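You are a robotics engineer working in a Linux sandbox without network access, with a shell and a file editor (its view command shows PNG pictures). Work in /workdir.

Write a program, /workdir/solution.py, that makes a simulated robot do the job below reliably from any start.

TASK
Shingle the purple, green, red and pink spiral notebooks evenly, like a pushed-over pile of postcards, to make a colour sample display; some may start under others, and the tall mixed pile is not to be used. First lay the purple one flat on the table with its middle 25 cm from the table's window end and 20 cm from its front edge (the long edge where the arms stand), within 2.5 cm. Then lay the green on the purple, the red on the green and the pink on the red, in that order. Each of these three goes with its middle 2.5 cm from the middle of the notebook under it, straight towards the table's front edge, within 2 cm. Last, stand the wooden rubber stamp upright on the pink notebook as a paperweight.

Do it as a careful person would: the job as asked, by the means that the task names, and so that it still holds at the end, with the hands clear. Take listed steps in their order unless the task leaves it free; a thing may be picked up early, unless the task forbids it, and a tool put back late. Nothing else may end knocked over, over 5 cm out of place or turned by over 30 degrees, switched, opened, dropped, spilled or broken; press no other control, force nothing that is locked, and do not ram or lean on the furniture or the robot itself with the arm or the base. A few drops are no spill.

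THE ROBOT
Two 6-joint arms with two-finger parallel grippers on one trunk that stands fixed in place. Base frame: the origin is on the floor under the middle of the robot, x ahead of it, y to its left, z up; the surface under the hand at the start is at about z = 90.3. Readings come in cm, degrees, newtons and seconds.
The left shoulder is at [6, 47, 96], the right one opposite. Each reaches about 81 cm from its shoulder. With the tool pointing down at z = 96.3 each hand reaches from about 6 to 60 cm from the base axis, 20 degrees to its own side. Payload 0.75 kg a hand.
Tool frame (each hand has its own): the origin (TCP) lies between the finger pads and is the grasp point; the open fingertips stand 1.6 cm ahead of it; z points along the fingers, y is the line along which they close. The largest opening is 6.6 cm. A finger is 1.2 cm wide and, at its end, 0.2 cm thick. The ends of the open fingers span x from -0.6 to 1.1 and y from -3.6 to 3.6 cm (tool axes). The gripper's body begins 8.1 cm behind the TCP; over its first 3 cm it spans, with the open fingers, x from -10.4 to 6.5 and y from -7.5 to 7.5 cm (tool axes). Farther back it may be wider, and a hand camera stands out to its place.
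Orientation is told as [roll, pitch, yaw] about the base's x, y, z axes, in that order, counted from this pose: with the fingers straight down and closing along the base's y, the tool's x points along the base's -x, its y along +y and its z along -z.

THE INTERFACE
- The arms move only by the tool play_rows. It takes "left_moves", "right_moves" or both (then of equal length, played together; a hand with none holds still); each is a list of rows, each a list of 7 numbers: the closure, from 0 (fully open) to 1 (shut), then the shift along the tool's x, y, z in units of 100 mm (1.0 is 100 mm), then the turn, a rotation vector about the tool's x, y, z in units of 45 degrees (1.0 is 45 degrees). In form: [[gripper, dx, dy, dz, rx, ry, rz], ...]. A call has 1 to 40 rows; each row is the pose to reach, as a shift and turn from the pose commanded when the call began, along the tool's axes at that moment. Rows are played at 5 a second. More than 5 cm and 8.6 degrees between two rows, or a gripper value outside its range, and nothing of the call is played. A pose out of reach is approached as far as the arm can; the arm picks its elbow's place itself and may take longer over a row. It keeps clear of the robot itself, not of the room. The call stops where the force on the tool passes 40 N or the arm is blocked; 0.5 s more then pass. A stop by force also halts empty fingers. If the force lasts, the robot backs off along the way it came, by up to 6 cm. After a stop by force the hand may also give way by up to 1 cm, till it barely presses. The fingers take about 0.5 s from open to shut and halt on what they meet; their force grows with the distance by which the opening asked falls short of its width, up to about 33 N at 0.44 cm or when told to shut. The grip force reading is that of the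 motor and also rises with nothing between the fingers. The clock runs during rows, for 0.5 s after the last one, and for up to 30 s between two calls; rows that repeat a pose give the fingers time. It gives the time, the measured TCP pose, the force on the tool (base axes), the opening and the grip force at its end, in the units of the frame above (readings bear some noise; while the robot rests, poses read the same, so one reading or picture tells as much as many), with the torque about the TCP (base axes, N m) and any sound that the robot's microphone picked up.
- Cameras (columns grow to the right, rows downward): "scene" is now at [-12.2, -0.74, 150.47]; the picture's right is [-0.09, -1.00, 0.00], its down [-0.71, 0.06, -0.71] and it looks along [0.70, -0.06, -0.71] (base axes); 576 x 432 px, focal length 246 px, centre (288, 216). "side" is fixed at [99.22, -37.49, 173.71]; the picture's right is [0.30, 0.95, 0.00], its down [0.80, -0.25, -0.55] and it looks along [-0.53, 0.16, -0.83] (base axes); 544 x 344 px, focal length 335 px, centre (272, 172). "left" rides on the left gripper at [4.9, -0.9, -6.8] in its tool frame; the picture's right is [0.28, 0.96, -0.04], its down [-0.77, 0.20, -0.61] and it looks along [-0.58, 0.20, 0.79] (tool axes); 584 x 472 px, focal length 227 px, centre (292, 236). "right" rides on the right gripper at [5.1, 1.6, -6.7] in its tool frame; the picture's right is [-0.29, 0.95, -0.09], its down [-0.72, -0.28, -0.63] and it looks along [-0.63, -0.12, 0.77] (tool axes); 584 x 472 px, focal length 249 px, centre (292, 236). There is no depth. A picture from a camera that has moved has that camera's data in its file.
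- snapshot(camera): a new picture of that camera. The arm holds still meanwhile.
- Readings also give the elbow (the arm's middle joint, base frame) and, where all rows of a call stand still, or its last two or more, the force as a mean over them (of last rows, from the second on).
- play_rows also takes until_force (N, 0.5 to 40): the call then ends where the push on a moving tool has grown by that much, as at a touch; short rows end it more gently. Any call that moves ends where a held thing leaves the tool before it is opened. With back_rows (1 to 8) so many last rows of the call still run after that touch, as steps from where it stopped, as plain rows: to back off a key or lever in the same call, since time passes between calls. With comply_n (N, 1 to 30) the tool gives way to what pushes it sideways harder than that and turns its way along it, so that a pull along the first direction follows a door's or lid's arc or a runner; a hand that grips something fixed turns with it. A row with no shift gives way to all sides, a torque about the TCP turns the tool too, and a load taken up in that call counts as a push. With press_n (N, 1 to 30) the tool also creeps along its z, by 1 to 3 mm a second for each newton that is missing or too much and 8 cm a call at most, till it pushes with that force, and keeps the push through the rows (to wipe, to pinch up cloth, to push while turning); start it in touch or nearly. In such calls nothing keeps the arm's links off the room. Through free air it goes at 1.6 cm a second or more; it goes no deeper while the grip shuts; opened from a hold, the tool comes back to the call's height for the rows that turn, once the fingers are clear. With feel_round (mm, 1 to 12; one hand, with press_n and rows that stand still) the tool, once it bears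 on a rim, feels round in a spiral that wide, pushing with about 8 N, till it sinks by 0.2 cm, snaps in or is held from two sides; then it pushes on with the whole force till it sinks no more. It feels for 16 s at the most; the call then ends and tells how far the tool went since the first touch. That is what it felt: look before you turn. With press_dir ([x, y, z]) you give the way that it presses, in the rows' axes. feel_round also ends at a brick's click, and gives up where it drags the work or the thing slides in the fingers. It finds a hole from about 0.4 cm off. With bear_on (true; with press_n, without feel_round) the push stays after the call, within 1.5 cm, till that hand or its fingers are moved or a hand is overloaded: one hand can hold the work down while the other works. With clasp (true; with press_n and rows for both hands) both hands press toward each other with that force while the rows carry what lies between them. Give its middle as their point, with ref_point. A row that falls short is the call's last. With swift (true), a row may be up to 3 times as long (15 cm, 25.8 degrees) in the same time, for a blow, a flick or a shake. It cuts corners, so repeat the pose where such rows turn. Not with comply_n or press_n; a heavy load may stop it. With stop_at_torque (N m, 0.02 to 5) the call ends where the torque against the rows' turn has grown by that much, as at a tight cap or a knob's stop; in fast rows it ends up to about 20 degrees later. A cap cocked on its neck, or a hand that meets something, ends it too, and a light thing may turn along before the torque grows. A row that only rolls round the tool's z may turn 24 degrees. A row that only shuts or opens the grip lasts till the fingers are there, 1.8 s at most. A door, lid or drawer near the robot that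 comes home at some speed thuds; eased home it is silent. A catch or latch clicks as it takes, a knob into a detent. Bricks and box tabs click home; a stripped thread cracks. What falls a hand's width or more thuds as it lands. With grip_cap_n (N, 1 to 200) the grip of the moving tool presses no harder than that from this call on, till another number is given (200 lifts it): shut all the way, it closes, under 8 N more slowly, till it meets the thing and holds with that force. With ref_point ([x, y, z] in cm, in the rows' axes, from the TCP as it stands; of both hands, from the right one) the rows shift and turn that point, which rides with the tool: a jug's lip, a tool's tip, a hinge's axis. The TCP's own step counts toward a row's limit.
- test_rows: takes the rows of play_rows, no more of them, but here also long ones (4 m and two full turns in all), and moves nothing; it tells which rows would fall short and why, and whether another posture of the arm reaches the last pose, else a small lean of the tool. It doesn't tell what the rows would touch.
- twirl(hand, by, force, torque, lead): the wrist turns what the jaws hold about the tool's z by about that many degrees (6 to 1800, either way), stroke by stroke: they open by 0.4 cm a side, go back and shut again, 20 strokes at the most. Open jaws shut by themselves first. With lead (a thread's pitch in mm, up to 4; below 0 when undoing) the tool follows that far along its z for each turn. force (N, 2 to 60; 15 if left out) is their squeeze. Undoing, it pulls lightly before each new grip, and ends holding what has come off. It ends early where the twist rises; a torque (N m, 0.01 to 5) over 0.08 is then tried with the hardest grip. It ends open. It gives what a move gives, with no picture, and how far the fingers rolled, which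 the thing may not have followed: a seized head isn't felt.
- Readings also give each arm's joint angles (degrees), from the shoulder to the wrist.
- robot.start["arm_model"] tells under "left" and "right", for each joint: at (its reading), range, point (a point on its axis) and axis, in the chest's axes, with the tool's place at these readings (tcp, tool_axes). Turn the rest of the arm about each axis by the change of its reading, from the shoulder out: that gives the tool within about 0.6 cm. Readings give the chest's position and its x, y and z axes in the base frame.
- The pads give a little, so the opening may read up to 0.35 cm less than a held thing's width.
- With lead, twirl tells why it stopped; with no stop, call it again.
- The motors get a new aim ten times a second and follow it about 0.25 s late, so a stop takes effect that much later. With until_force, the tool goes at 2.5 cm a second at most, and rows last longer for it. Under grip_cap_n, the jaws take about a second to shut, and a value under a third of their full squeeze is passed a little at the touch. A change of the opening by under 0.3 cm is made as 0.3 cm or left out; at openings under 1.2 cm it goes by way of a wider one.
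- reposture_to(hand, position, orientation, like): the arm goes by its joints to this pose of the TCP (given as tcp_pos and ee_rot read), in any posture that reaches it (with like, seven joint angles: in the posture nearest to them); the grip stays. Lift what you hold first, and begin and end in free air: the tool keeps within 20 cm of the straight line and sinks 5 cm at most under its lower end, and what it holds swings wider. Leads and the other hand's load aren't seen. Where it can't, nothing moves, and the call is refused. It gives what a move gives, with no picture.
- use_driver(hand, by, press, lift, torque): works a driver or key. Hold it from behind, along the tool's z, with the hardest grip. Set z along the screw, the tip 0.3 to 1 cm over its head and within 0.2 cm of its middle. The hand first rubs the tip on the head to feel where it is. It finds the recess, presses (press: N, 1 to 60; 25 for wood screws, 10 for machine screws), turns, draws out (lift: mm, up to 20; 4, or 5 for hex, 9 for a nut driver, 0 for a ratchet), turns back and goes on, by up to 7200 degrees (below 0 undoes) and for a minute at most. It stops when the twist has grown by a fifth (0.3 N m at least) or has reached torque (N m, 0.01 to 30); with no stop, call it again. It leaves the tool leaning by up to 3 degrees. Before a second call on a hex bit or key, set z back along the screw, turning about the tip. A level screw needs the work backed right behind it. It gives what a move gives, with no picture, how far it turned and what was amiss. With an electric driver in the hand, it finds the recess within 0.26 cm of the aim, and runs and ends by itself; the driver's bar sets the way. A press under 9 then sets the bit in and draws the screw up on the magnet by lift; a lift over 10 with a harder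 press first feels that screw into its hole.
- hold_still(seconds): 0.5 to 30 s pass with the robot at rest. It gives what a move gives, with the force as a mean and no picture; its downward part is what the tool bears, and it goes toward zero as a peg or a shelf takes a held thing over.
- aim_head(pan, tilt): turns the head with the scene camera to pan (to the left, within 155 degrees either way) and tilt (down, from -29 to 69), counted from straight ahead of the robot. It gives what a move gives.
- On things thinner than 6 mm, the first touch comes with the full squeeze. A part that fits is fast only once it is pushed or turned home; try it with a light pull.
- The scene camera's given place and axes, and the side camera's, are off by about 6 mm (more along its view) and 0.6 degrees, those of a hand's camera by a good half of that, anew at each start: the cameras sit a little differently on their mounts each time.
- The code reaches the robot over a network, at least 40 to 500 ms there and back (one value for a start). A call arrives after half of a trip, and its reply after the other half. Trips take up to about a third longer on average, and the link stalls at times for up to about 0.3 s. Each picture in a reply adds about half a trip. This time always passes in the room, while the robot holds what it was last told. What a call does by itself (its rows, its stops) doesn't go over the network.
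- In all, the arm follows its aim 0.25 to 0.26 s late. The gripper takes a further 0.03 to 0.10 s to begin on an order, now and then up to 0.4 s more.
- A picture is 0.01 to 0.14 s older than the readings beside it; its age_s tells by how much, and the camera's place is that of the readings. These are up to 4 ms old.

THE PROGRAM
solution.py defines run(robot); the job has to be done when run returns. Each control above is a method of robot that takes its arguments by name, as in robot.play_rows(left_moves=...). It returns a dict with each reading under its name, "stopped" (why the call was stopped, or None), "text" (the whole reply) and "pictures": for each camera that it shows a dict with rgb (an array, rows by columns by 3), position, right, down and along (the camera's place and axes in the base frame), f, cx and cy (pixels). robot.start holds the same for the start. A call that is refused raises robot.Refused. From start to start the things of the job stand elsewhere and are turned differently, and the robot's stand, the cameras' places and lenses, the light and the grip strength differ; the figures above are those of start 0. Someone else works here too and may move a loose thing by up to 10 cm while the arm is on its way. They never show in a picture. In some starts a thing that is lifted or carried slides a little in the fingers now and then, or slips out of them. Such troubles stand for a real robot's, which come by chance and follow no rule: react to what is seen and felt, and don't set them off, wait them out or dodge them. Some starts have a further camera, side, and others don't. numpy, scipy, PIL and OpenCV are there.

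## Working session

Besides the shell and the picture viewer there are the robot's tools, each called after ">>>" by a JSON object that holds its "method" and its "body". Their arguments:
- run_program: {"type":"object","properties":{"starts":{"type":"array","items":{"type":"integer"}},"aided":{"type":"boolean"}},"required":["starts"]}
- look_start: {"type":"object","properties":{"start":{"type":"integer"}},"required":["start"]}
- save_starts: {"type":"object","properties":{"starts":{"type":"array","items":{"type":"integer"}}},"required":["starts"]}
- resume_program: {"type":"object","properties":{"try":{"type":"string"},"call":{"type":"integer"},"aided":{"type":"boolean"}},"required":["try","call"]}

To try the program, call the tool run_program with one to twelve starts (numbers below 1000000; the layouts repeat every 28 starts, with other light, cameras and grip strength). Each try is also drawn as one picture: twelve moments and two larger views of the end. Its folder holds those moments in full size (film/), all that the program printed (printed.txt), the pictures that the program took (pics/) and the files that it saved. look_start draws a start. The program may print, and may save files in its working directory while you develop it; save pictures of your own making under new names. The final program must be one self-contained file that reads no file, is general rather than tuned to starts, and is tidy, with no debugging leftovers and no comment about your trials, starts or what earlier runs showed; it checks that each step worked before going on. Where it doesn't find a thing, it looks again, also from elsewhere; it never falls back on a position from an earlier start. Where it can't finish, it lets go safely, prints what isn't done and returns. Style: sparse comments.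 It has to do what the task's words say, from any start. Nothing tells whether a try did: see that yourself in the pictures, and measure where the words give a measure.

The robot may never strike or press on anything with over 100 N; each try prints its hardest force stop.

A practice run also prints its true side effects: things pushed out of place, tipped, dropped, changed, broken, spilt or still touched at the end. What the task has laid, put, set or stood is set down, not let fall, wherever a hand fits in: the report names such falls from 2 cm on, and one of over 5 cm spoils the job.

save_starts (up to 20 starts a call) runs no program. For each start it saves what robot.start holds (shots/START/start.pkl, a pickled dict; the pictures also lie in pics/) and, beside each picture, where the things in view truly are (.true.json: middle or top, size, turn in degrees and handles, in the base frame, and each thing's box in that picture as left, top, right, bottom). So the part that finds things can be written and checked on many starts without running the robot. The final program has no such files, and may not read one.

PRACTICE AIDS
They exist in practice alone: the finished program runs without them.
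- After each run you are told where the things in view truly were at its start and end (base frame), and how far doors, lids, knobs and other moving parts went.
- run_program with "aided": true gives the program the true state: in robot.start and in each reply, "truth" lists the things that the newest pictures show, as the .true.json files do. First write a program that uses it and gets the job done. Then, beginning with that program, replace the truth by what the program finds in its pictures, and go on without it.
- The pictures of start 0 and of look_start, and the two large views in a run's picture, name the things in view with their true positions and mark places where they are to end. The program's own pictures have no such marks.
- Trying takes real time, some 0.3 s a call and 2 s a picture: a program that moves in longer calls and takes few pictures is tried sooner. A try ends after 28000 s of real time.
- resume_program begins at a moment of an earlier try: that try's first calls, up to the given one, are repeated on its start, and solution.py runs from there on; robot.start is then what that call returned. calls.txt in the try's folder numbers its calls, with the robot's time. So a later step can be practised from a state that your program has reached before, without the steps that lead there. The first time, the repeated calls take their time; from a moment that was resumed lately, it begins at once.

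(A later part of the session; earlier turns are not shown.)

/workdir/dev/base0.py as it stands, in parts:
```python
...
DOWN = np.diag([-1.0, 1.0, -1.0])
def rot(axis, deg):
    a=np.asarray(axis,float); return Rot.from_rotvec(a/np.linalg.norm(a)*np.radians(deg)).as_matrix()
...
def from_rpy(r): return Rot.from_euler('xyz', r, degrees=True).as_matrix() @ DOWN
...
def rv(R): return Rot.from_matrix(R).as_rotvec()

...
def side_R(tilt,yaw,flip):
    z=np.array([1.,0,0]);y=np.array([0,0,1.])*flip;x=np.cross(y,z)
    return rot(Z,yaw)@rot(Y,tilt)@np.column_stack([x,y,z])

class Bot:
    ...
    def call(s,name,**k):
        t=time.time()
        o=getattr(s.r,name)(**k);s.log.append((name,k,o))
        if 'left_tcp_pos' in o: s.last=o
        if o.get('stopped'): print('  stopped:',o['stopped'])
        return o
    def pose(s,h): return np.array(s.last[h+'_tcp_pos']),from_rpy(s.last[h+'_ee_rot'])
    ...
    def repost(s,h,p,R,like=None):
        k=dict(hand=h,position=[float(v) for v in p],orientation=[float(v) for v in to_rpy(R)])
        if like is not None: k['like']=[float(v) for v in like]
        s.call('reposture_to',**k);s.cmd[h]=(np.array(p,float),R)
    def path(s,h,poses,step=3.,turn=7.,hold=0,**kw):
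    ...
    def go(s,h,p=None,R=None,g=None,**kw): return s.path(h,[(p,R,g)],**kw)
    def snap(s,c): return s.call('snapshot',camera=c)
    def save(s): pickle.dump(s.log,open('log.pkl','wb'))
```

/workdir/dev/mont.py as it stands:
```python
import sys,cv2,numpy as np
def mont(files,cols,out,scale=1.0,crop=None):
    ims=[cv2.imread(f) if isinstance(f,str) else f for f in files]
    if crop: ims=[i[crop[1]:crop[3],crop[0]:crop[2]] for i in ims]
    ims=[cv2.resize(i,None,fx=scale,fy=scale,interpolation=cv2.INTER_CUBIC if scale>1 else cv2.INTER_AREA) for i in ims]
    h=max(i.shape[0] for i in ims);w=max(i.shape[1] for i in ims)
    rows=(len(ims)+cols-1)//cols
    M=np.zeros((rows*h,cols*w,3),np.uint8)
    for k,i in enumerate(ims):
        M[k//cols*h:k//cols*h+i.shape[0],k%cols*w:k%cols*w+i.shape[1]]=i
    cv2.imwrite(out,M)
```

>>> {"method": "run_program", "body": {"starts": [0], "aided": true}}

```text
start 0: the program ran to its end; ended at 31 s after 34 calls; force stops 0; side effects: none; picture: runs/004_start0/film.png
truly, at the start (base frame, cm): spiral notebook middle [39.7, -28.6, 91.5], turned -91.0 degrees; packing table window end top [55.8, -15.6, 90.3], turned -91.0 degrees; spiral notebook middle [41.2, -28.7, 90.7], turned -91.0 degrees; spiral notebook middle [40.0, -1.6, 91.5], turned -91.0 degrees; spiral notebook middle [41.5, -1.3, 90.7], turned -91.0 degrees; rubber stamp middle [63.3, -20.6, 94.2], turned -87.0 degrees; notebook cover middle [40.0, -1.5, 91.9], turned to -0.0 degrees (shut 0.0, open 185.0); notebook cover middle [41.5, -1.5, 91.1], turned to -0.0 degrees (shut 0.0, open 185.0); notebook cover middle [39.7, -28.5, 91.9], turned to -0.0 degrees (shut 0.0, open 185.0); notebook cover middle [41.2, -28.5, 91.1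], turned to -0.0 degrees (shut 0.0, open 185.0); tape end middle [38.7, -61.9, 100.9], its own corners [[34.3, -60.6, 99.2], [34.3, -63.0, 99.2], [43.0, -63.1, 102.9], [43.0, -60.7, 102.9]], 100% lying open; tape reel middle [44.0, -62.0, 97.7], turned to 0.1 degrees (shut 0.0, open 360.0); tape dispenser middle [42.0, -61.9, 94.9], turned -91.0 degrees; wire nippers middle [61.8, -48.1, 90.8], turned -94.0 degrees; nipper handle middle [60.2, -51.9, 90.8], turned to -0.0 degrees (shut 0.0, open 16.0)
truly, at the end (base frame, cm): spiral notebook middle [31.0, -28.6, 91.5], turned -91.0 degrees; packing table window end top [55.8, -15.6, 90.3], turned -91.0 degrees; spiral notebook middle [33.2, -28.8, 90.7], turned -91.0 degrees; spiral notebook middle [40.0, -1.6, 91.5], turned -91.0 degrees; spiral notebook middle [41.5, -1.3, 90.7], turned -91.0 degrees; rubber stamp middle [63.3, -20.6, 94.2], turned -87.0 degrees; notebook cover middle [31.0, -28.5, 91.9], turned to -0.0 degrees (shut 0.0, open 185.0); notebook cover middle [33.2, -28.6, 91.1], turned to -0.0 degrees (shut 0.0, open 185.0); notebook cover middle [40.0, -1.5, 91.9], turned to -0.0 degrees (shut 0.0, open 185.0); notebook cover middle [41.5, -1.5, 91.1], turned to -0.0 degrees (shut 0.0, open 185.0); tape dispenser middle [42.0, -61.9, 94.9], turned -91.0 degrees; tape reel middle [44.0, -62.0, 97.7], turned to 0.1 degrees (shut 0.0, open 360.0)
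truly, parts that move: notebook cover turns from 0 (shut) to 185 (open) degrees: -0 at the start, -0 to -0 on the way, -0 at the end; notebook cover turns from 0 (shut) to 185 (open) degrees: -0 at the start, -0 to -0 on the way, -0 at the end; notebook cover turns from 0 (shut) to 185 (open) degrees: -0 at the start, -0 to -0 on the way, -0 at the end; notebook cover turns from 0 (shut) to 185 (open) degrees: -0 at the start, -0 to -0 on the way, -0 at the end; tape reel turns from 0 (shut) to 360 (open) degrees: 0.1 at the start, 0.1 to 0.1 on the way, 0.1 at the end; nipper handle turns from 0 (shut) to 16 (open) degrees: -0 at the start, -0 to -0 on the way, -0 at the end; notebook cover turns from 0 (shut) to 185 (open) degrees: -0 at the start, -0 to -0 on the way, -0 at the end; notebook cover turns from 0 (shut) to 185 (open) degrees: -0 at the start, -0 to -0 on the way, -0 at the end
2.3, 2.1, 8.9] open 0.0 25.8 q [30.0, 6.3, 0.0, 106.5, -0.1, 66.6, 30.2]
10 down t 13.8 cmd [ 38.  -28.6  92.5] [-0.  0.  0.] pos [38.26, -28.43, 93.5] [0.4, -1.0, -0.2] F [3.8, 1.6, 18.9] open 0.0 25.8 q [30.0, 6.3, 0.0, 106.6, -0.1, 66.0, 30.2]
11 down t 15.1 cmd [ 38.  -28.6  92. ] [-0.  0.  0.] pos [38.38, -28.4, 93.49] [0.8, -1.7, -0.2] F [4.6, 3.0, 25.2] open 0.0 25.8 q [30.0, 6.1, 0.0, 106.9, -0.1, 65.1, 30.2]
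14 drag t 17.0 cmd [ 36.  -28.6  92. ] [-0.  0.  0.] pos [37.3, -28.52, 93.51] [1.2, -2.9, -0.5] F [17.4, 5.3, 22.3] open 0.0 26.2 q [30.9, 3.6, 0.0, 110.2, -0.6, 63.1, 31.6]
[([38.9, -28.6, 91.4], -91.0, 0), ([40.3, -28.7, 90.7], -91.0, 0), ([40.0, -1.6, 91.5], -91.0, 0), ([41.5, -1.3, 90.7], -91.0, 0)]
16 drag t 18.6 cmd [ 34.  -28.6  92. ] [-0.  0.  0.] pos [35.32, -28.46, 93.51] [1.1, -3.0, -0.6] F [17.4, 4.8, 24.2] open 0.0 25.7 q [32.7, 0.7, 0.0, 113.9, -0.7, 62.3, 33.5]
[([36.9, -28.5, 91.4], -91.0, 0), ([38.5, -28.7, 90.7], -91.0, 0), ([40.0, -1.6, 91.5], -91.0, 0), ([41.5, -1.3, 90.7], -91.0, 0)]
18 drag t 20.4 cmd [ 32.  -28.6  92. ] [-0.  0.  0.] pos [33.3, -28.45, 93.5] [1.2, -3.0, -0.5] F [15.7, 5.7, 24.1] open 0.0 25.8 q [34.6, -2.3, 0.0, 117.5, -0.8, 61.7, 35.4]
[([34.9, -28.5, 91.4], -91.0, 0), ([36.6, -28.6, 90.7], -91.0, 0), ([40.0, -1.6, 91.5], -91.0, 0), ([41.5, -1.3, 90.7], -91.0, 0)]
20 drag t 22.0 cmd [ 30.  -28.6  92. ] [-0.  0.  0.] pos [31.36, -28.42, 93.49] [1.4, -3.0, -0.4] F [17.7, 6.1, 25.2] open 0.0 25.6 q [36.7, -5.1, 0.0, 120.8, -0.8, 61.1, 37.3]
[([32.9, -28.4, 91.4], -91.0, 0), ([34.8, -28.6, 90.7], -91.0, 0), ([40.0, -1.6, 91.5], -91.0, 0), ([41.5, -1.3, 90.7], -91.0, 0)]
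22 drag t 23.4 cmd [ 29.  -28.6  92. ] [-0.  0.  0.] pos [30.45, -28.35, 93.48] [1.4, -3.0, -0.4] F [17.9, 6.1, 25.4] open 0.0 25.8 q [37.8, -6.4, 0.0, 122.1, -0.8, 61.0, 38.5]
[([32.0, -28.3, 91.4], -91.0, 0), ([34.1, -28.5, 90.7], -91.0, 0), ([40.0, -1.6, 91.5], -91.0, 0), ([41.5, -1.3, 90.7], -91.0, 0)]
24 up t 25.4 cmd [ 29.  -28.6 105. ] [-0.  0.  0.] pos [29.07, -28.63, 104.05] [-1.1, 0.9, 0.0] F [0.7, 0.3, -8.9] open 0.0 25.7 q [38.7, -11.1, 0.0, 106.0, -0.3, 86.5, 38.8]
27 side t 28.2 cmd [ 20.  -28.6 100. ] [-70.   0.  90.] pos [20.0, -28.56, 99.6] [-69.5, 0.9, 89.6] F [-1.1, 12.3, -3.3] open 0.0 25.6 q [104.1, -17.3, 0.0, 148.6, -65.0, 87.1, 42.4]
31 side low t 30.3 cmd [ 20.  -28.6  94. ] [-70.   0.  90.] pos [19.95, -28.67, 94.18] [-70.0, -0.3, 89.6] F [-1.2, 2.5, 6.2] open 6.6 0.0 q [104.7, -5.4, 0.0, 153.3, -66.8, 80.8, 58.9]
```

```bash
cd /workdir; ls runs/004_start0 runs/004_start0/*/; head -c 5000 runs/004_start0/printed.txt; cat runs/004_start0/calls.txt | cut -c1-150 | head -12
```

```text
runs/004_start0:
calls.txt
film
film.png
log.pkl
pics
printed.txt
solution.py

runs/004_start0/film/:
00_0s.png
01_6s.png
02_6s.png
03_11s.png
04_17s.png
05_22s.png
06_22s.png
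07_26s.png
08_29s.png
09_31s.png
10_31s.png
11_31s.png

runs/004_start0/pics/:
000_left.json
000_left.png
000_right.json
000_right.png
000_scene.json
000_scene.png
000_side.json
000_side.png
005_right.json
005_right.png
014_right.json
014_right.png
015_side.json
015_side.png
018_side.json
018_side.png
020_side.json
020_side.png
022_side.json
022_side.png
025_side.json
025_side.png
027_side.json
027_side.png
029_right.json
029_right.png
030_scene.json
030_scene.png
032_right.json
032_right.png
033_scene.json
033_scene.png
034_side.json
034_side.png
036_right.json
036_right.png
037_scene.json
037_scene.png
038_side.json
038_side.png
dict_keys(['stopped', 'text', 'time_s', 'left_tcp_pos', 'left_ee_rot', 'left_wrist_force', 'left_ft_torque', 'left_opening', 'left_grasp_force', 'left_joint angles', 'left_elbow', 'right_tcp_pos', 'right_ee_rot', 'right_wrist_force', 'right_ft_torque', 'right_opening', 'right_grasp_force', 'right_joint angles', 'right_elbow', 'chest position', 'chest axes', 'head pan, tilt', 'truth', 'pictures', 'arm_model'])
1 park t 2.5 cmd [ 30.  35. 115.] [-0.  0.  0.] pos [30.28, 34.88, 114.77] [-0.7, 0.0, 0.1] F [10.4, -5.3, 7.4] open 6.6 0.1 q [26.1, -14.6, 0.0, 88.8, 0.6, 105.6, 26.3]
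time_s: 2.5
left_tcp_pos: [30.28, 34.88, 114.77]
left_ee_rot: [-0.7, 0.0, 0.1]
left_wrist_force: [10.4, -5.3, 7.4]
left_ft_torque: [-0.12, -0.35, 0.03]
left_opening: 6.6
left_grasp_force: 0.1
left_joint angles: [26.1, -14.6, 0.0, 88.8, 0.6, 105.6, 26.3]
left_elbow: [4.4, 47.81, 126.5]
right_tcp_pos: [31.3, -34.65, 112.9]
right_ee_rot: [-0.1, 0.5, 0.0]
right_wrist_force: [-3.7, -0.6, -4.3]
right_ft_torque: [0.0, -0.18, -0.05]
right_opening: 6.6
right_grasp_force: 0.0
right_joint angles: [26.0, -13.1, 0.0, 91.0, 0.1, 102.6, 25.9]
right_elbow: [5.09, -47.4, 126.59]
left joints allow a turn about the tool's z of: [200.0, -150.0]
chest position: [-0.0, -0.0, 95.99]
chest axes: [[1.0, 0.0, 0.0], [0.0, 1.0, 0.0], [0.0, 0.0, 1.0]]
head pan, tilt: [-5.0, 45.1] dict_keys(['stopped', 'text', 'time_s', 'left_tcp_pos', 'left_ee_rot', 'left_wrist_force', 'left_ft_torque', 'left_opening', 'left_grasp_force', 'left_joint angles', 'left_elbow', 'right_tcp_pos', 'right_ee_rot', 'right_wrist_force', 'right_ft_torque', 'right_opening', 'right_grasp_force', 'right_joint angles', 'right_elbow', "left joints allow a turn about the tool's z of", 'chest position', 'chest axes', 'head pan, tilt', 'truth', 'pictures']) dict_keys([])
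2 above t 4.3 cmd [ 38.  -28.6 100. ] [-0.  0.  0.] pos [38.04, -28.62, 100.47] [0.2, -0.5, -0.2] F [2.5, -0.8, 6.9] open 0.0 25.5 q [29.9, 2.5, 0.0, 97.7, -0.1, 79.4, 30.1]
time_s: 5.7
left_tcp_pos: [30.29, 35.04, 114.78]
left_ee_rot: [-0.6, 0.1, 0.2]
left_wrist_force: [10.2, -6.8, 7.7]
left_ft_torque: [-0.07, -0.33, 0.05]
left_opening: 6.6
left_grasp_force: 0.0
left_joint angles: [25.8, -14.7, 0.0, 88.8, 0.7, 105.7, 26.1]
left_elbow: [4.31, 47.82, 126.5]
right_tcp_pos: [38.09, -28.57, 100.39]
right_ee_rot: [0.2, -0.5, -0.2]
right_wrist_force: [3.6, 0.9, 6.9]
right_ft_torque: [-0.11, 0.41, -0.01]
right_opening: 0.0
right_grasp_force: 25.8
right_joint angles: [29.9, 2.6, 0.0, 97.7, -0.1, 79.3, 30.1]
right_elbow: [12.32, -43.42, 125.69]
chest position: [-0.0, -0.0, 95.99]
chest axes: [[1.0, 0.0, 0.0], [0.0, 1.0, 0.0], [0.0, 0.0, 1.0]]
head pan, tilt: [-15.1, 49.9] dict_keys([])
taken
5 low t 7.3 cmd [ 38.  -28.6  95.5] [-0.  0.  0.] pos [38.12, -28.5, 96.07] [0.2, -0.5, -0.2] F [2.8, 1.6, 6.6] open 0.0 25.7 q [30.0, 4.7, 0.0, 103.5, -0.1, 71.3, 30.2]
6 down t 8.6 cmd [ 38.  -28.6  94.5] [-0.  0.  0.] pos [38.09, -28.52, 95.0] [0.2, -0.5, -0.2] F [3.6, 1.4, 7.4] open 0.0 25.9 q [30.0, 5.3, 0.0, 104.9, -0.1, 69.3, 30.2]
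7 down t 9.9 cmd [ 38.  -28.6  94. ] [-0.  0.  0.] pos [38.11, -28.53, 94.5] [0.2, -0.5, -0.2] F [2.7, 1.2, 7.4] open 0.0 25.7 q [30.0, 5.6, 0.0, 105.5, -0.1, 68.4, 30.2]
8 down t 11.2 cmd [ 38.  -28.6  93.5] [-0.  0.  0.] pos [38.08, -28.53, 94.0] [0.2, -0.5, -0.2] F [2.4, 1.5, 6.2] open 0.0 25.9 q [30.0, 6.0, 0.0, 106.0, -0.1, 67.5, 30.2]
9 down t 12.5 cmd [ 38.  -28.6  93. ] [-0.  0.  0.] pos [38.13, -28.52, 93.55] [0.2, -0.6, -0.2] F [2.3, 2.1, 8.9] open 0.0 25.8 q [30.0, 6.3, 0.0, 106.5, -0.1, 66.6, 30.2]
10 down t 13.8 cmd [ 38.  -28.6  92.5] [-0.  0.  0.] pos [38.26, -28.43, 93.5] [0.4, -1.0, -0.2] F [3.8, 1.6, 18.9] open 0.0 25.8 q [30.0, 6.3, 0.0, 106.6, -0.1, 66.0, 30.2]
11 down t 15.1 cmd [ 38.  -28.6  92. ] [-0.  0.  0.] pos [38.38, -28.4, 93.49] [0.8, -1.7, -0.2] F [4.6, 3.0, 25.2] open 0.0 25.8 q [30.0, 6.1, 0.0, 106.9, -0.1, 65.1, 30.2]
14 drag t 17.0 cmd [ 36.  -28.6  92. ] [-0.  0.  0.] pos [37.3, -28.52, 93.51] [1.2, -2.9, -0.5] F [17.4, 5.3, 22.3] open 0.0 26.2 q [30.9, 3.6, 0.0, 110.2, -0.6, 63.1, 31.6]
[([38.9, -28.6, 91.4], -91.0, 0), ([40.3, -28.7, 90.7], -91.0, 0), ([40.0, -1.6, 91.5], -91.0, 0), ([41.5, -1.3, 90.7], -91.0, 0)]
16 drag t 18.6 cmd [ 34.  -28.6  92. ] [-0.  0.  0.] pos [35.32, -28.46, 93.51] [1.1, -3.0, -0.6] F [17.4, 4.8, 24.2] open 0.0 25.7 q [32.7, 0.7, 0.0, 113.9, -0.7, 62.3, 33.5]
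[([36.9, -28.5, 91.4], -91.0, 0), ([38.5, -28.7, 90.7], -91.0, 0), ([40.0, -1.6, 91.5], -91.0, 0), ([41.5, -1.3, 90.7], -91.0, 0)]
18 drag t 20.4 cmd [ 32.  -28.6  92. ] [-0.  0.  0.] pos [33.3, -28.45, 93.5] [1.2, -3.0, -0.5] F [15.7, 5.7, 24.1] open 0.0 25.8 q [34.6, -2.3, 0.0, 117.5, -0.8, 61.7, 35.4]
[([34.9, -28.5, 91.4], -91.0, 0), ([36.6, -28.6, 90.7], -91.0, 0), ([40.0, -1.6, 91.5], -91.0, 0), ([41.5, -1.3, 90.7], -91.0, 0)]
20 drag t 22.0 cmd [ 30.  -28.6  92. ] [-0.  0.  0.] pos [31.36, -28.42, 93.49] [1.4, -3.0, -0.4] F [17.7, 6.1, 25.2] open 0.0 25.6 q [36.7, -5.1, 0.0, 120.8, -0.8, 61.1, 1 2.5 s play_rows
2 4.3 s play_rows
3 5.7 s aim_head
4 5.9 s snapshot
5 7.3 s play_rows
6 8.6 s play_rows
7 9.9 s play_rows
8 11.2 s play_rows
9 12.5 s play_rows
10 13.8 s play_rows
11 15.1 s play_rows
12 15.3 s snapshot
```

View /workdir/runs/004_start0/film.png

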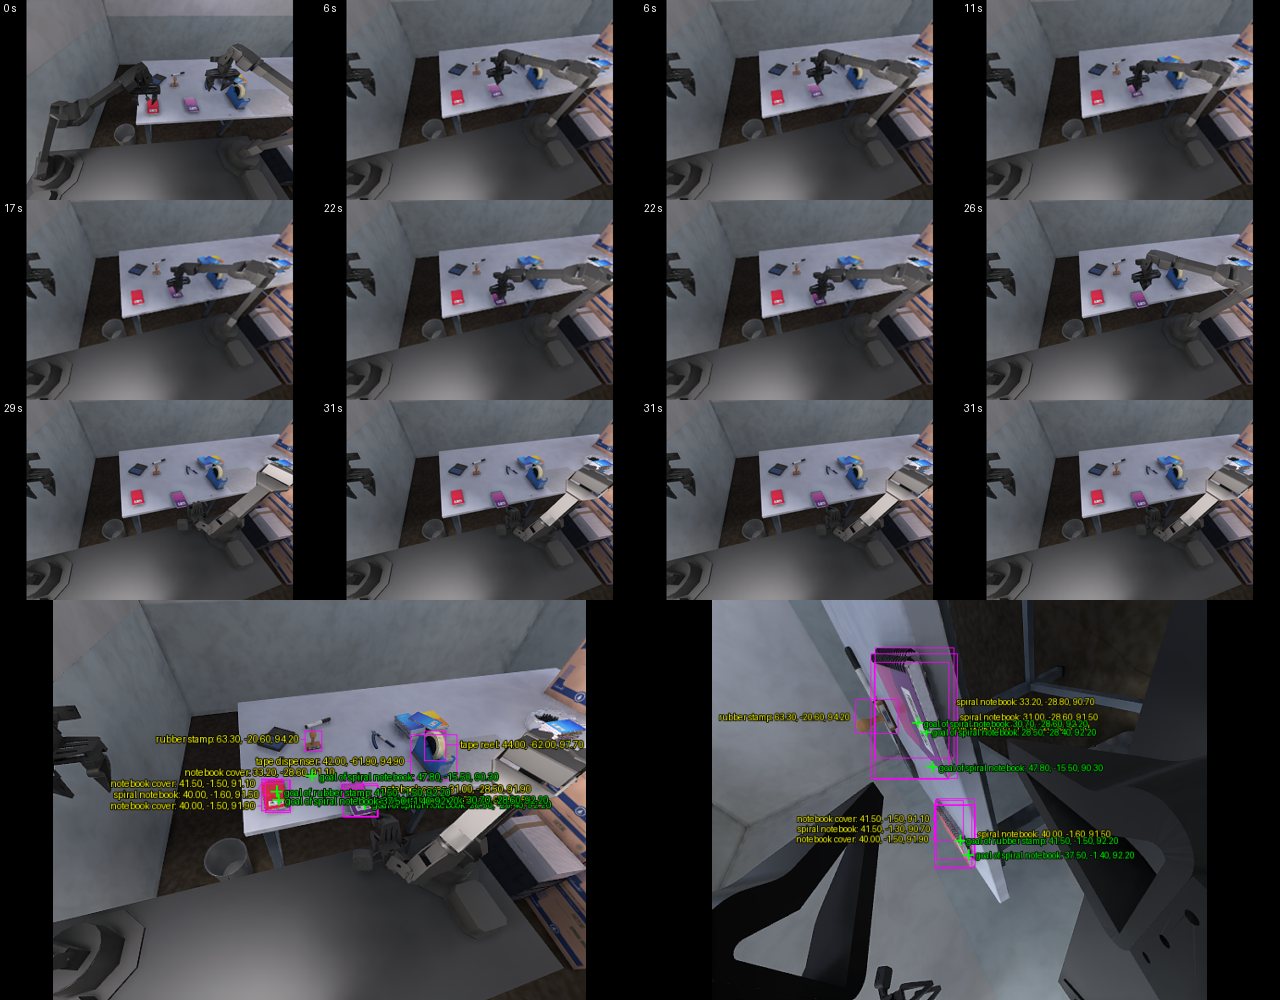

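```bash
cd /workdir/dev; python3 -c "
from mont import *
r='../runs/004_start0/pics/'
mont([r+f+'.png' for f in ['005_right','014_right','029_right','032_right','036_right','037_scene','034_side','038_side','030_scene']],3,'/tmp/a.png',1.1)
"
```

```text
(no output)
```

View /tmp/a.png

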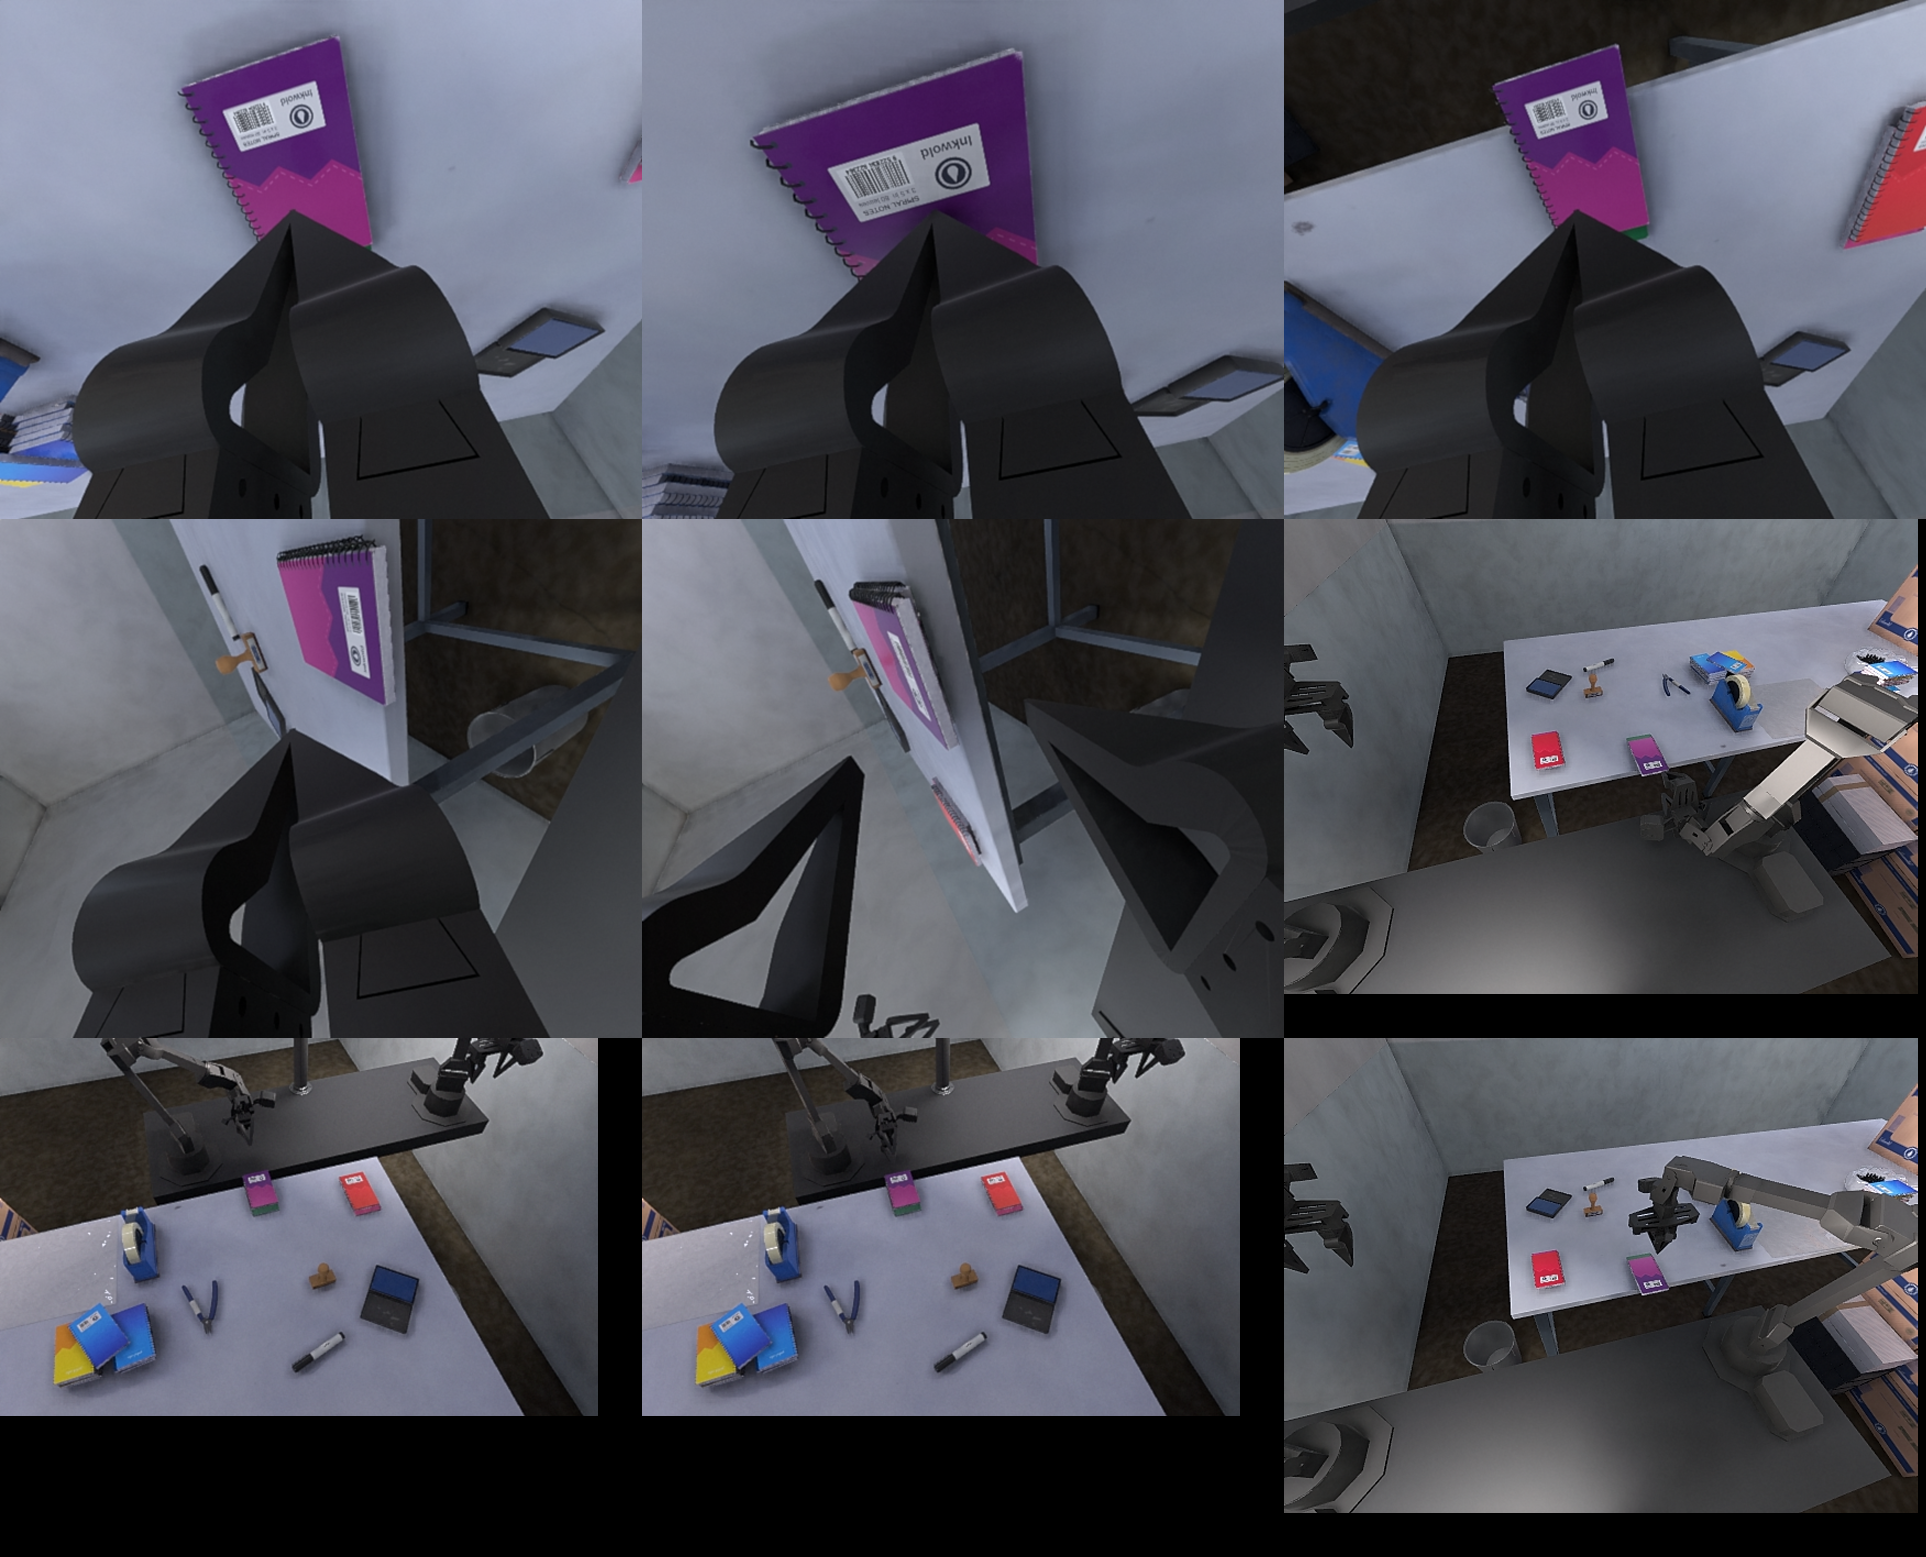

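```bash
cd /workdir/dev; cat > util.py <<'E'
import json,glob,pickle,os,numpy as np,cv2
from mont import mont
def starts(): return sorted(int(d) for d in os.listdir('/workdir/shots'))
def load(s):
    d=pickle.load(open(f'/workdir/shots/{s}/start.pkl','rb'))
    th={}
    for f in glob.glob(f'/workdir/shots/{s}/pics/*.true.json'):
        for t in json.load(open(f))['things']:
            th[(t['name'],tuple(t.get('centre',t.get('top'))))]=t
    T=[t for t in th.values() if 'table' in t['name']][0]
    nb=[t for t in th.values() if t['name']=='spiral notebook' and t['centre'][2]<T['top'][2]+2]
    top=sorted([t for t in nb if t['centre'][2]>T['top'][2]+.7],key=lambda t:t['centre'][1])
    bot=sorted([t for t in nb if t['centre'][2]<=T['top'][2]+.7],key=lambda t:t['centre'][1])
    v=np.array(top[1]['centre'])-top[0]['centre']; v[2]=0; v/=np.linalg.norm(v)
    u=np.array([v[1],-v[0],0])
    c=np.array(T['top'])-28*u+25*v
    tr=dict(corner=c,u=u,v=v,purple=np.array(top[0]['centre']),red=np.array(top[1]['centre']),green=np.array(bot[0]['centre']),pink=np.array(bot[1]['centre']),stamp=[t for t in th.values() if t['name']=='rubber stamp'][0])
    return d,tr
def proj(p,P):
    q=(np.asarray(P,float)-p['position'])@np.column_stack([p['right'],p['down'],p['along']])
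    return q[...,:2]/q[...,2:]*p['f']+[p['cx'],p['cy']]
def rect(p,o,a,b,ra,rb,res):
    A,B=np.meshgrid(np.arange(*ra,res),np.arange(*rb,res))
    uv=proj(p,o+A[...,None]*a+B[...,None]*b).astype(np.float32)
    return cv2.remap(p['rgb'],uv[...,0],uv[...,1],cv2.INTER_LINEAR)
E
cat > t1.py <<'E'
from util import *
ims=[]
for s in starts():
    d,tr=load(s);p=d['pictures']['scene']
    im=rect(p,tr['corner'],-tr['v'],-tr['u'],(-5,55),(-48,5),.2)[...,::-1].copy()
    cv2.line(im,(25,240),(25,200),(0,255,0),1);cv2.line(im,(25,240),(65,240),(0,255,0),1)
    cv2.putText(im,'%d f%d'%(s,p['f']),(30,20),0,.6,(0,255,255),1)
    ims.append(im)
mont(ims[:36],6,'/tmp/a.png')
from base0 import *
np.set_printoptions(precision=2,suppress=True)
for s in starts()[:14]:
    d,tr=load(s)
    for h in('left','right'):
        p=d['pictures'][h];R=from_rpy(d[h+'_ee_rot'])
        print(s,h,R.T@(p['position']-d[h+'_tcp_pos']),R.T@p['along'],R.T@p['right'],p['f'],p['rgb'].shape,end=' | ')
    print()
E
python3 t1.py
```

```text
0 left [ 4.91 -0.85 -6.91] [-0.58  0.2   0.79] [ 0.28  0.96 -0.04] 227.0 (472, 584, 3) | 0 right [ 5.05  1.55 -6.64] [-0.63 -0.11  0.77] [-0.29  0.95 -0.09] 248.8 (472, 584, 3) | 
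1 left [ 5.52 -0.9  -7.24] [-0.55  0.11  0.83] [0.23 0.97 0.03] 264.2 (472, 584, 3) | 1 right [ 5.3   0.94 -7.17] [-0.55 -0.17  0.82] [-0.28  0.96  0.01] 239.4 (472, 584, 3) | 
2 left [ 4.98 -1.81 -7.3 ] [-0.55  0.16  0.82] [0.33 0.94 0.04] 274.8 (472, 584, 3) | 2 right [ 4.85  0.66 -6.82] [-0.5  -0.16  0.85] [-0.33  0.95 -0.01] 223.6 (472, 584, 3) | 
3 left [ 5.43 -0.9  -7.26] [-0.57  0.11  0.82] [0.25 0.97 0.04] 249.3 (472, 584, 3) | 3 right [ 4.68  1.36 -6.73] [-0.54 -0.1   0.84] [-0.25  0.97 -0.04] 261.0 (472, 584, 3) | 
4 left [ 4.75 -1.69 -7.15] [-0.52  0.18  0.84] [ 0.29  0.96 -0.02] 264.8 (472, 584, 3) | 4 right [ 4.56  1.37 -6.74] [-0.65 -0.11  0.75] [-0.18  0.98 -0.02] 262.7 (472, 584, 3) | 
5 left [ 5.29 -1.24 -7.07] [-0.57  0.19  0.8 ] [ 0.3   0.95 -0.01] 222.7 (472, 584, 3) | 5 right [ 4.87  1.77 -7.14] [-0.59 -0.15  0.79] [-0.27  0.96 -0.02] 227.3 (472, 584, 3) | 
6 left [ 4.94 -1.74 -7.13] [-0.54  0.09  0.83] [0.26 0.97 0.06] 237.2 (472, 584, 3) | 6 right [ 5.6   1.26 -7.12] [-0.55 -0.09  0.83] [-0.25  0.97 -0.06] 260.9 (472, 584, 3) | 
7 left [ 4.56 -1.64 -6.89] [-0.52  0.07  0.85] [0.15 0.99 0.01] 274.4 (472, 584, 3) | 7 right [ 5.29  1.51 -6.98] [-0.56 -0.11  0.82] [-0.23  0.97 -0.04] 221.7 (472, 584, 3) | 
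8 left [ 5.58 -1.94 -7.42] [-0.51  0.13  0.85] [ 0.19  0.98 -0.04] 276.9 (472, 584, 3) | 8 right [ 5.11  1.45 -6.88] [-0.6  -0.19  0.78] [-0.3   0.95  0.  ] 249.4 (472, 584, 3) | 
9 left [ 4.92 -1.26 -7.23] [-0.58  0.2   0.79] [ 0.3   0.95 -0.02] 249.1 (472, 584, 3) | 9 right [ 5.02  1.34 -7.08] [-0.6  -0.12  0.79] [-0.26  0.97 -0.05] 268.4 (472, 584, 3) | 
10 left [ 5.07 -1.5  -7.02] [-0.52  0.1   0.85] [0.24 0.97 0.04] 277.8 (472, 584, 3) | 10 right [ 4.55  0.63 -6.74] [-0.57 -0.14  0.81] [-0.26  0.96 -0.01] 275.9 (472, 584, 3) | 
11 left [ 4.78 -1.4  -6.87] [-0.6   0.17  0.78] [0.29 0.96 0.01] 269.8 (472, 584, 3) | 11 right [ 5.1   0.97 -6.91] [-0.55 -0.15  0.82] [-0.28  0.96 -0.01] 220.5 (472, 584, 3) | 
12 left [ 5.58 -1.89 -7.47] [-0.62  0.21  0.75] [ 0.24  0.97 -0.07] 270.9 (472, 584, 3) | 12 right [ 5.01  1.44 -6.94] [-0.61 -0.17  0.77] [-0.19  0.98  0.07] 231.1 (472, 584, 3) | 
13 left [ 4.88 -1.79 -7.13] [-0.51  0.19  0.84] [ 0.31  0.95 -0.03] 275.5 (472, 584, 3) | 13 right [ 5.18  1.6  -7.22] [-0.55 -0.12  0.82] [-0.32  0.95 -0.07] 232.5 (472, 584, 3) | 
```

View /tmp/a.png

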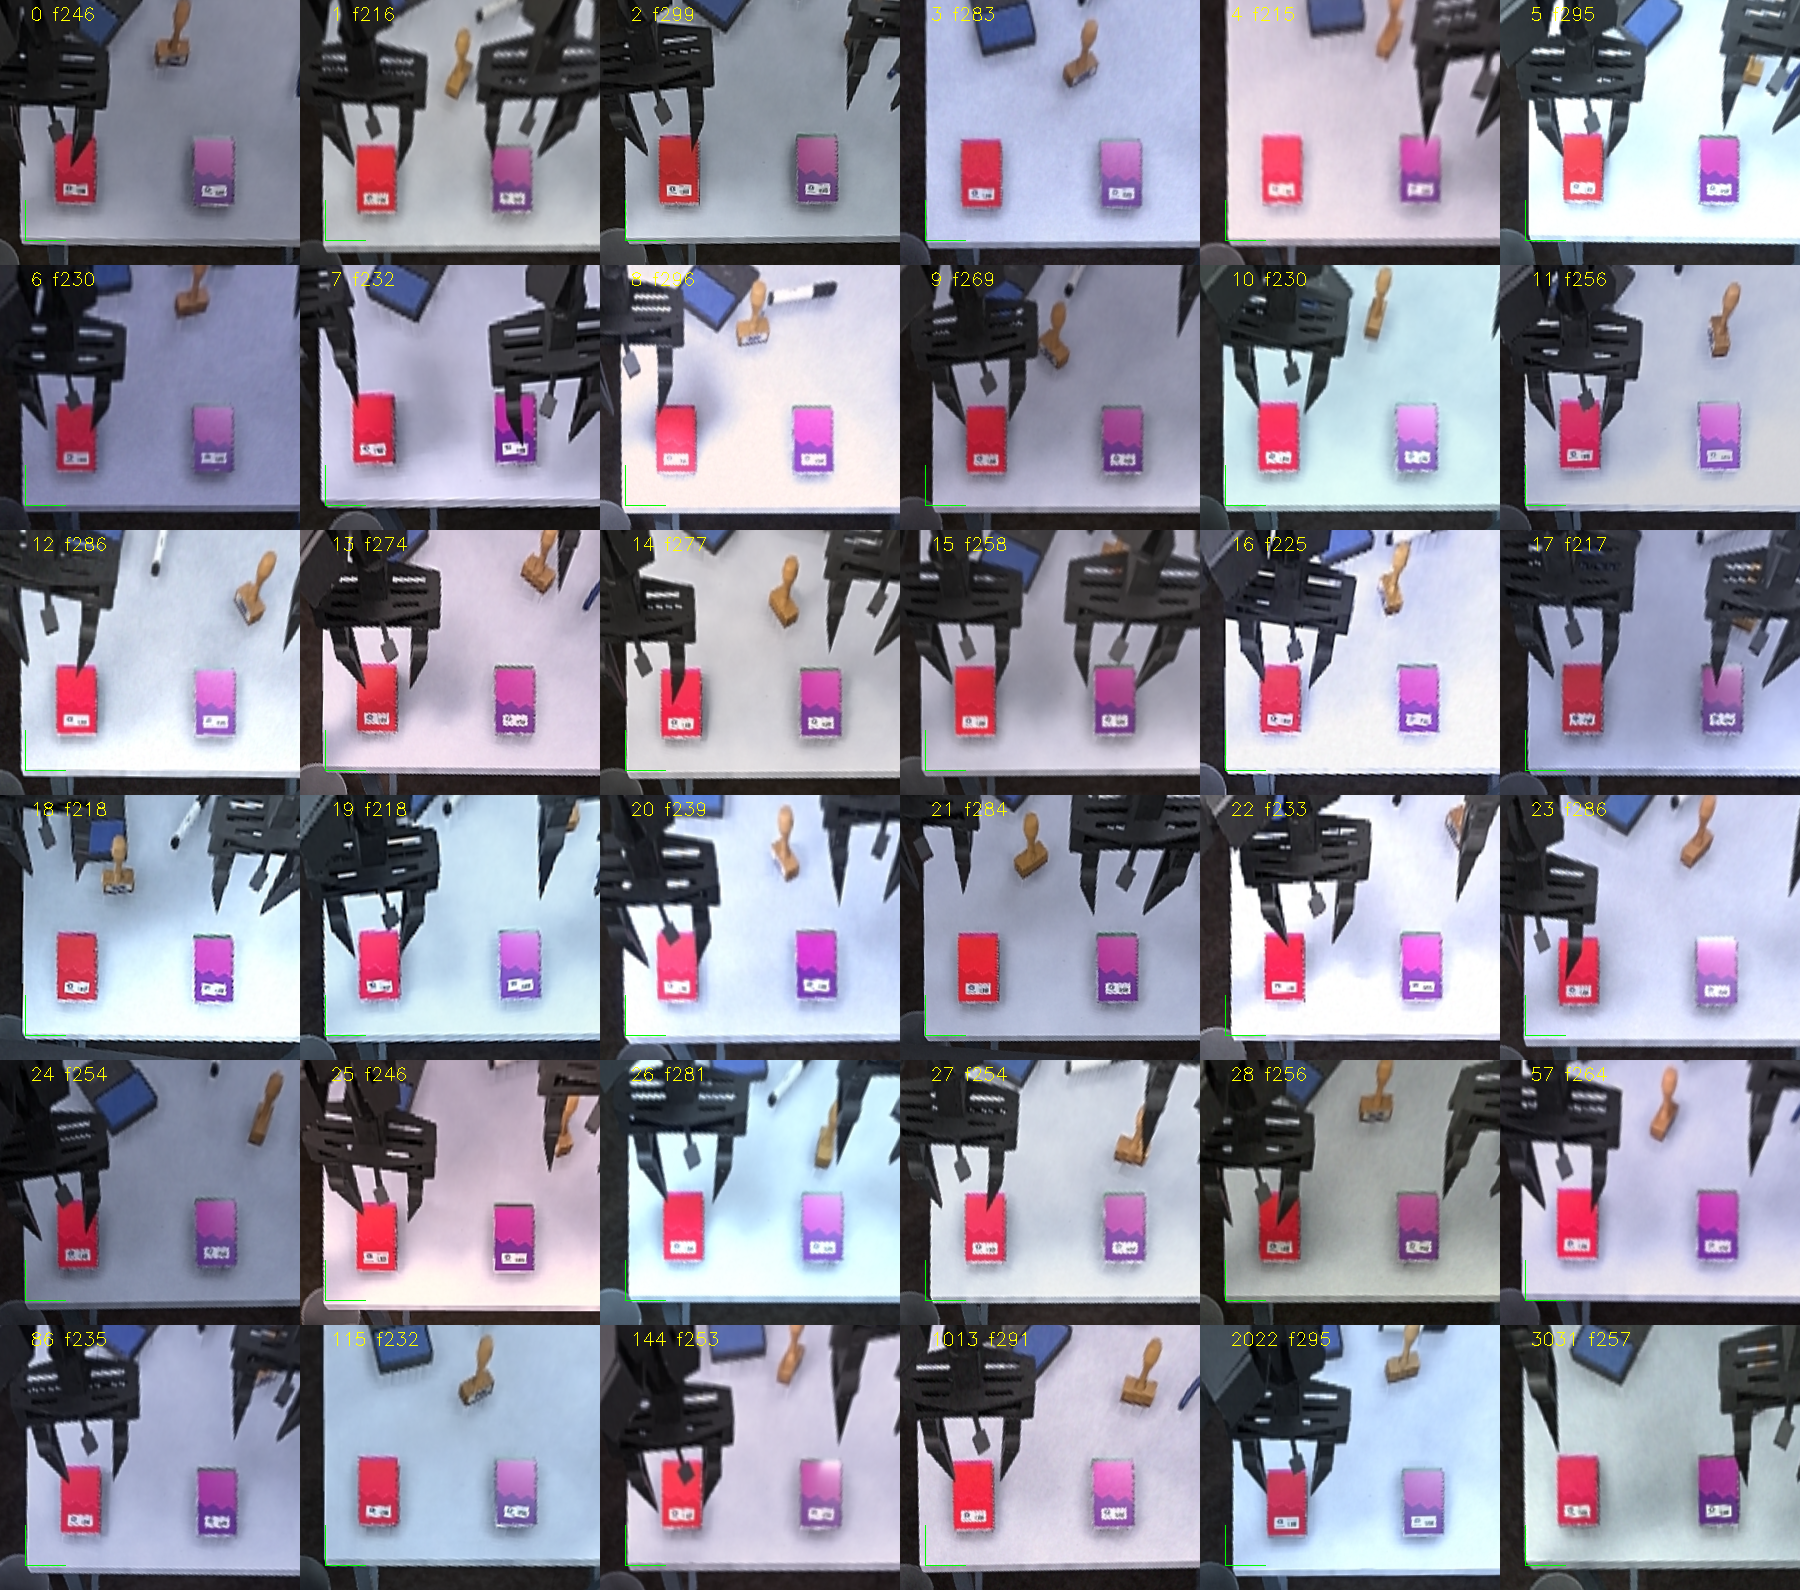

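```bash
cd /workdir; cat > dev/e2.py <<'E'

L,T=12.4,0.8
def settle(b,h,p,R,g=None,tol=.15,n=3,**kw):
    b.go(h,p,R,g,**kw)
    for i in range(n):
        pm,Rm=b.pose(h);e=p-pm;w=rv(R@Rm.T)
        if np.linalg.norm(e)<tol and np.linalg.norm(w)<.02: break
        b.go(h,b.cmd[h][0]+e,Rot.from_rotvec(w).as_matrix()@b.cmd[h][1])
    print('  settle err',(p-b.pose(h)[0]).round(2),i)
def run(robot):
    b=Bot(robot)
    tr=robot.start['truth']
    tab=[t for t in tr if 'table' in t['name']][0];zt=tab['top'][2]
    nb=[t for t in tr if t['name']=='spiral notebook' and t['centre'][2]<zt+2]
    top=sorted([t for t in nb if t['centre'][2]>zt+.7],key=lambda t:t['centre'][1])
    bot=sorted([t for t in nb if t['centre'][2]<=zt+.7],key=lambda t:t['centre'][1])
    v=np.array(top[1]['centre'])-top[0]['centre']; v[2]=0; v/=np.linalg.norm(v);u=np.array([v[1],-v[0],0])
    c=np.array(tab['top'])-28*u+25*v;yaw=np.degrees(np.arctan2(u[1],u[0]))
    W=lambda a,w,z:c+a*u-w*v+z*Z
    def tf(p): q=np.array(p)-c;return np.array([q@u,-q@v,q[2]]).round(2)
    def look(tag,cam='side'):
        o=b.snap(cam);n=[t for t in o['truth'] if t['name']=='spiral notebook']
        print(len(b.log)-1,tag,*[(tf(t['centre']).tolist(),t['yaw'],t['tilt']) for t in n],'tcp',tf(b.pose(h)[0]),b.last[h+'_opening'],b.last[h+'_wrist_force']);return n
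    h='right'
    try:
        b.go('left',[30,35,115],DOWN,step=4)
        b.call('aim_head',pan=-15,tilt=50)
        for k,(start,lev) in enumerate([((12,38),1),((5,38),0),((12,11),1),((5,11),0)]):
            near=lambda n,q:min((tf(t['centre']) for t in n),key=lambda p:np.linalg.norm((p-q)*[1,1,5]))
            p=near(look('before'),[*start,.4+.8*lev])
            if abs(p[0]-2.7)>.8:
                D=rot(Z,yaw)@DOWN
                b.go(h,g=1.)
                b.repost(h,W(p[0]+2,p[1],9),D,[40,0,0,100,0,80,40])
                b.snap(h)
                z=.8*lev+.8+1.6-1.1
                b.path(h,[(W(p[0]+2,p[1],z),None,None),(W(2.7+2-.8,p[1],z),None,None),(W(2.7+2,p[1],z+1.5),None,None)],step=1)
                b.go(h,W(3,p[1],12))
                p=near(look('dragged'),[2.7,p[1],p[2]])
            th=12;d=1.6;zs=.8*lev
            def tcp(F,w,th):
                s,co=np.sin(np.radians(th)),np.cos(np.radians(th))
                return W(F[0]-(L+1.6-d)*co+T/2*s,w,F[1]+(L+1.6-d)*s+T/2*co)
            R=side_R(th,yaw,-1)
            b.repost(h,W(-8,p[1],9),side_R(25,yaw,-1),[87,-11,0,154,-77,68,50])
            b.go(h,g=0.);b.snap(h);b.snap('scene')
            g=tcp((p[0]+L/2,zs),p[1],th)
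            b.go(h,g-4*u-1.3*Z,R,step=2)
            settle(b,h,g-1.3*Z,R,step=1.5);b.snap(h)
            b.path(h,[(b.cmd[h][0]+1.5*Z,None,None),(None,None,.3),(None,None,.5),(None,None,.7),(None,None,1.)],step=.5,hold=1)
            look('gripped');b.snap(h);b.snap('scene')
            b.go(h,tcp((p[0]+L/2,zs+1.2),p[1],th),R,step=1)
            look('lifted');b.snap(h)
            b.go(h,tcp((p[0]+L/2,max(zs,.8*k)+1.2),25,th),R,step=1.5)
            uF=20-2.5*k+L/2;zs=.8*k
            b.go(h,tcp((uF-5,zs+1.2),25,25),side_R(25,yaw,-1),step=1.5)
            b.go(h,tcp((uF,zs+1.2),25,25),step=1.5)
            look('over');b.snap(h);b.snap('scene')
            settle(b,h,tcp((uF,zs+.2),25,25),side_R(25,yaw,-1),step=1)
            look('down')
            off=b.cmd[h][0]-tcp((uF,zs+.2),25,25)
            def rest(phi,th,o,dd):
                E=np.array([uF-L*np.cos(np.radians(phi)),zs+L*np.sin(np.radians(phi))])
                s,co=np.sin(np.radians(th)),np.cos(np.radians(th))
                q=E+(dd-1.6)*np.array([co,-s])+o/2*np.array([s,co])
                return W(q[0],25,q[1])+off,side_R(th,yaw,-1),1-o/6.6
            b.path(h,[rest(25,25,1.3,d)]*2+[rest(25-2.5*i,25+i,min(6.6,1.3+1.1*i),d) for i in range(1,8)],step=1)
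            look('opened');b.snap(h)
            end=max(0,np.degrees((1.4-zs)/L))
            b.path(h,[rest(end,32,6.6,d)],step=.4)
            look('lowered');b.snap(h)
            b.go(h,b.cmd[h][0]-3*u,step=.5)
            look('out');b.snap(h)
            b.go(h,b.cmd[h][0]-4*u+6*Z,step=2)
            b.snap(h)
            b.go(h,W(-8,25,12),step=3);b.snap('scene');b.snap(h)
    finally: b.save()
E
cat dev/base0.py dev/e2.py > solution.py
```

```text
(no output)
```

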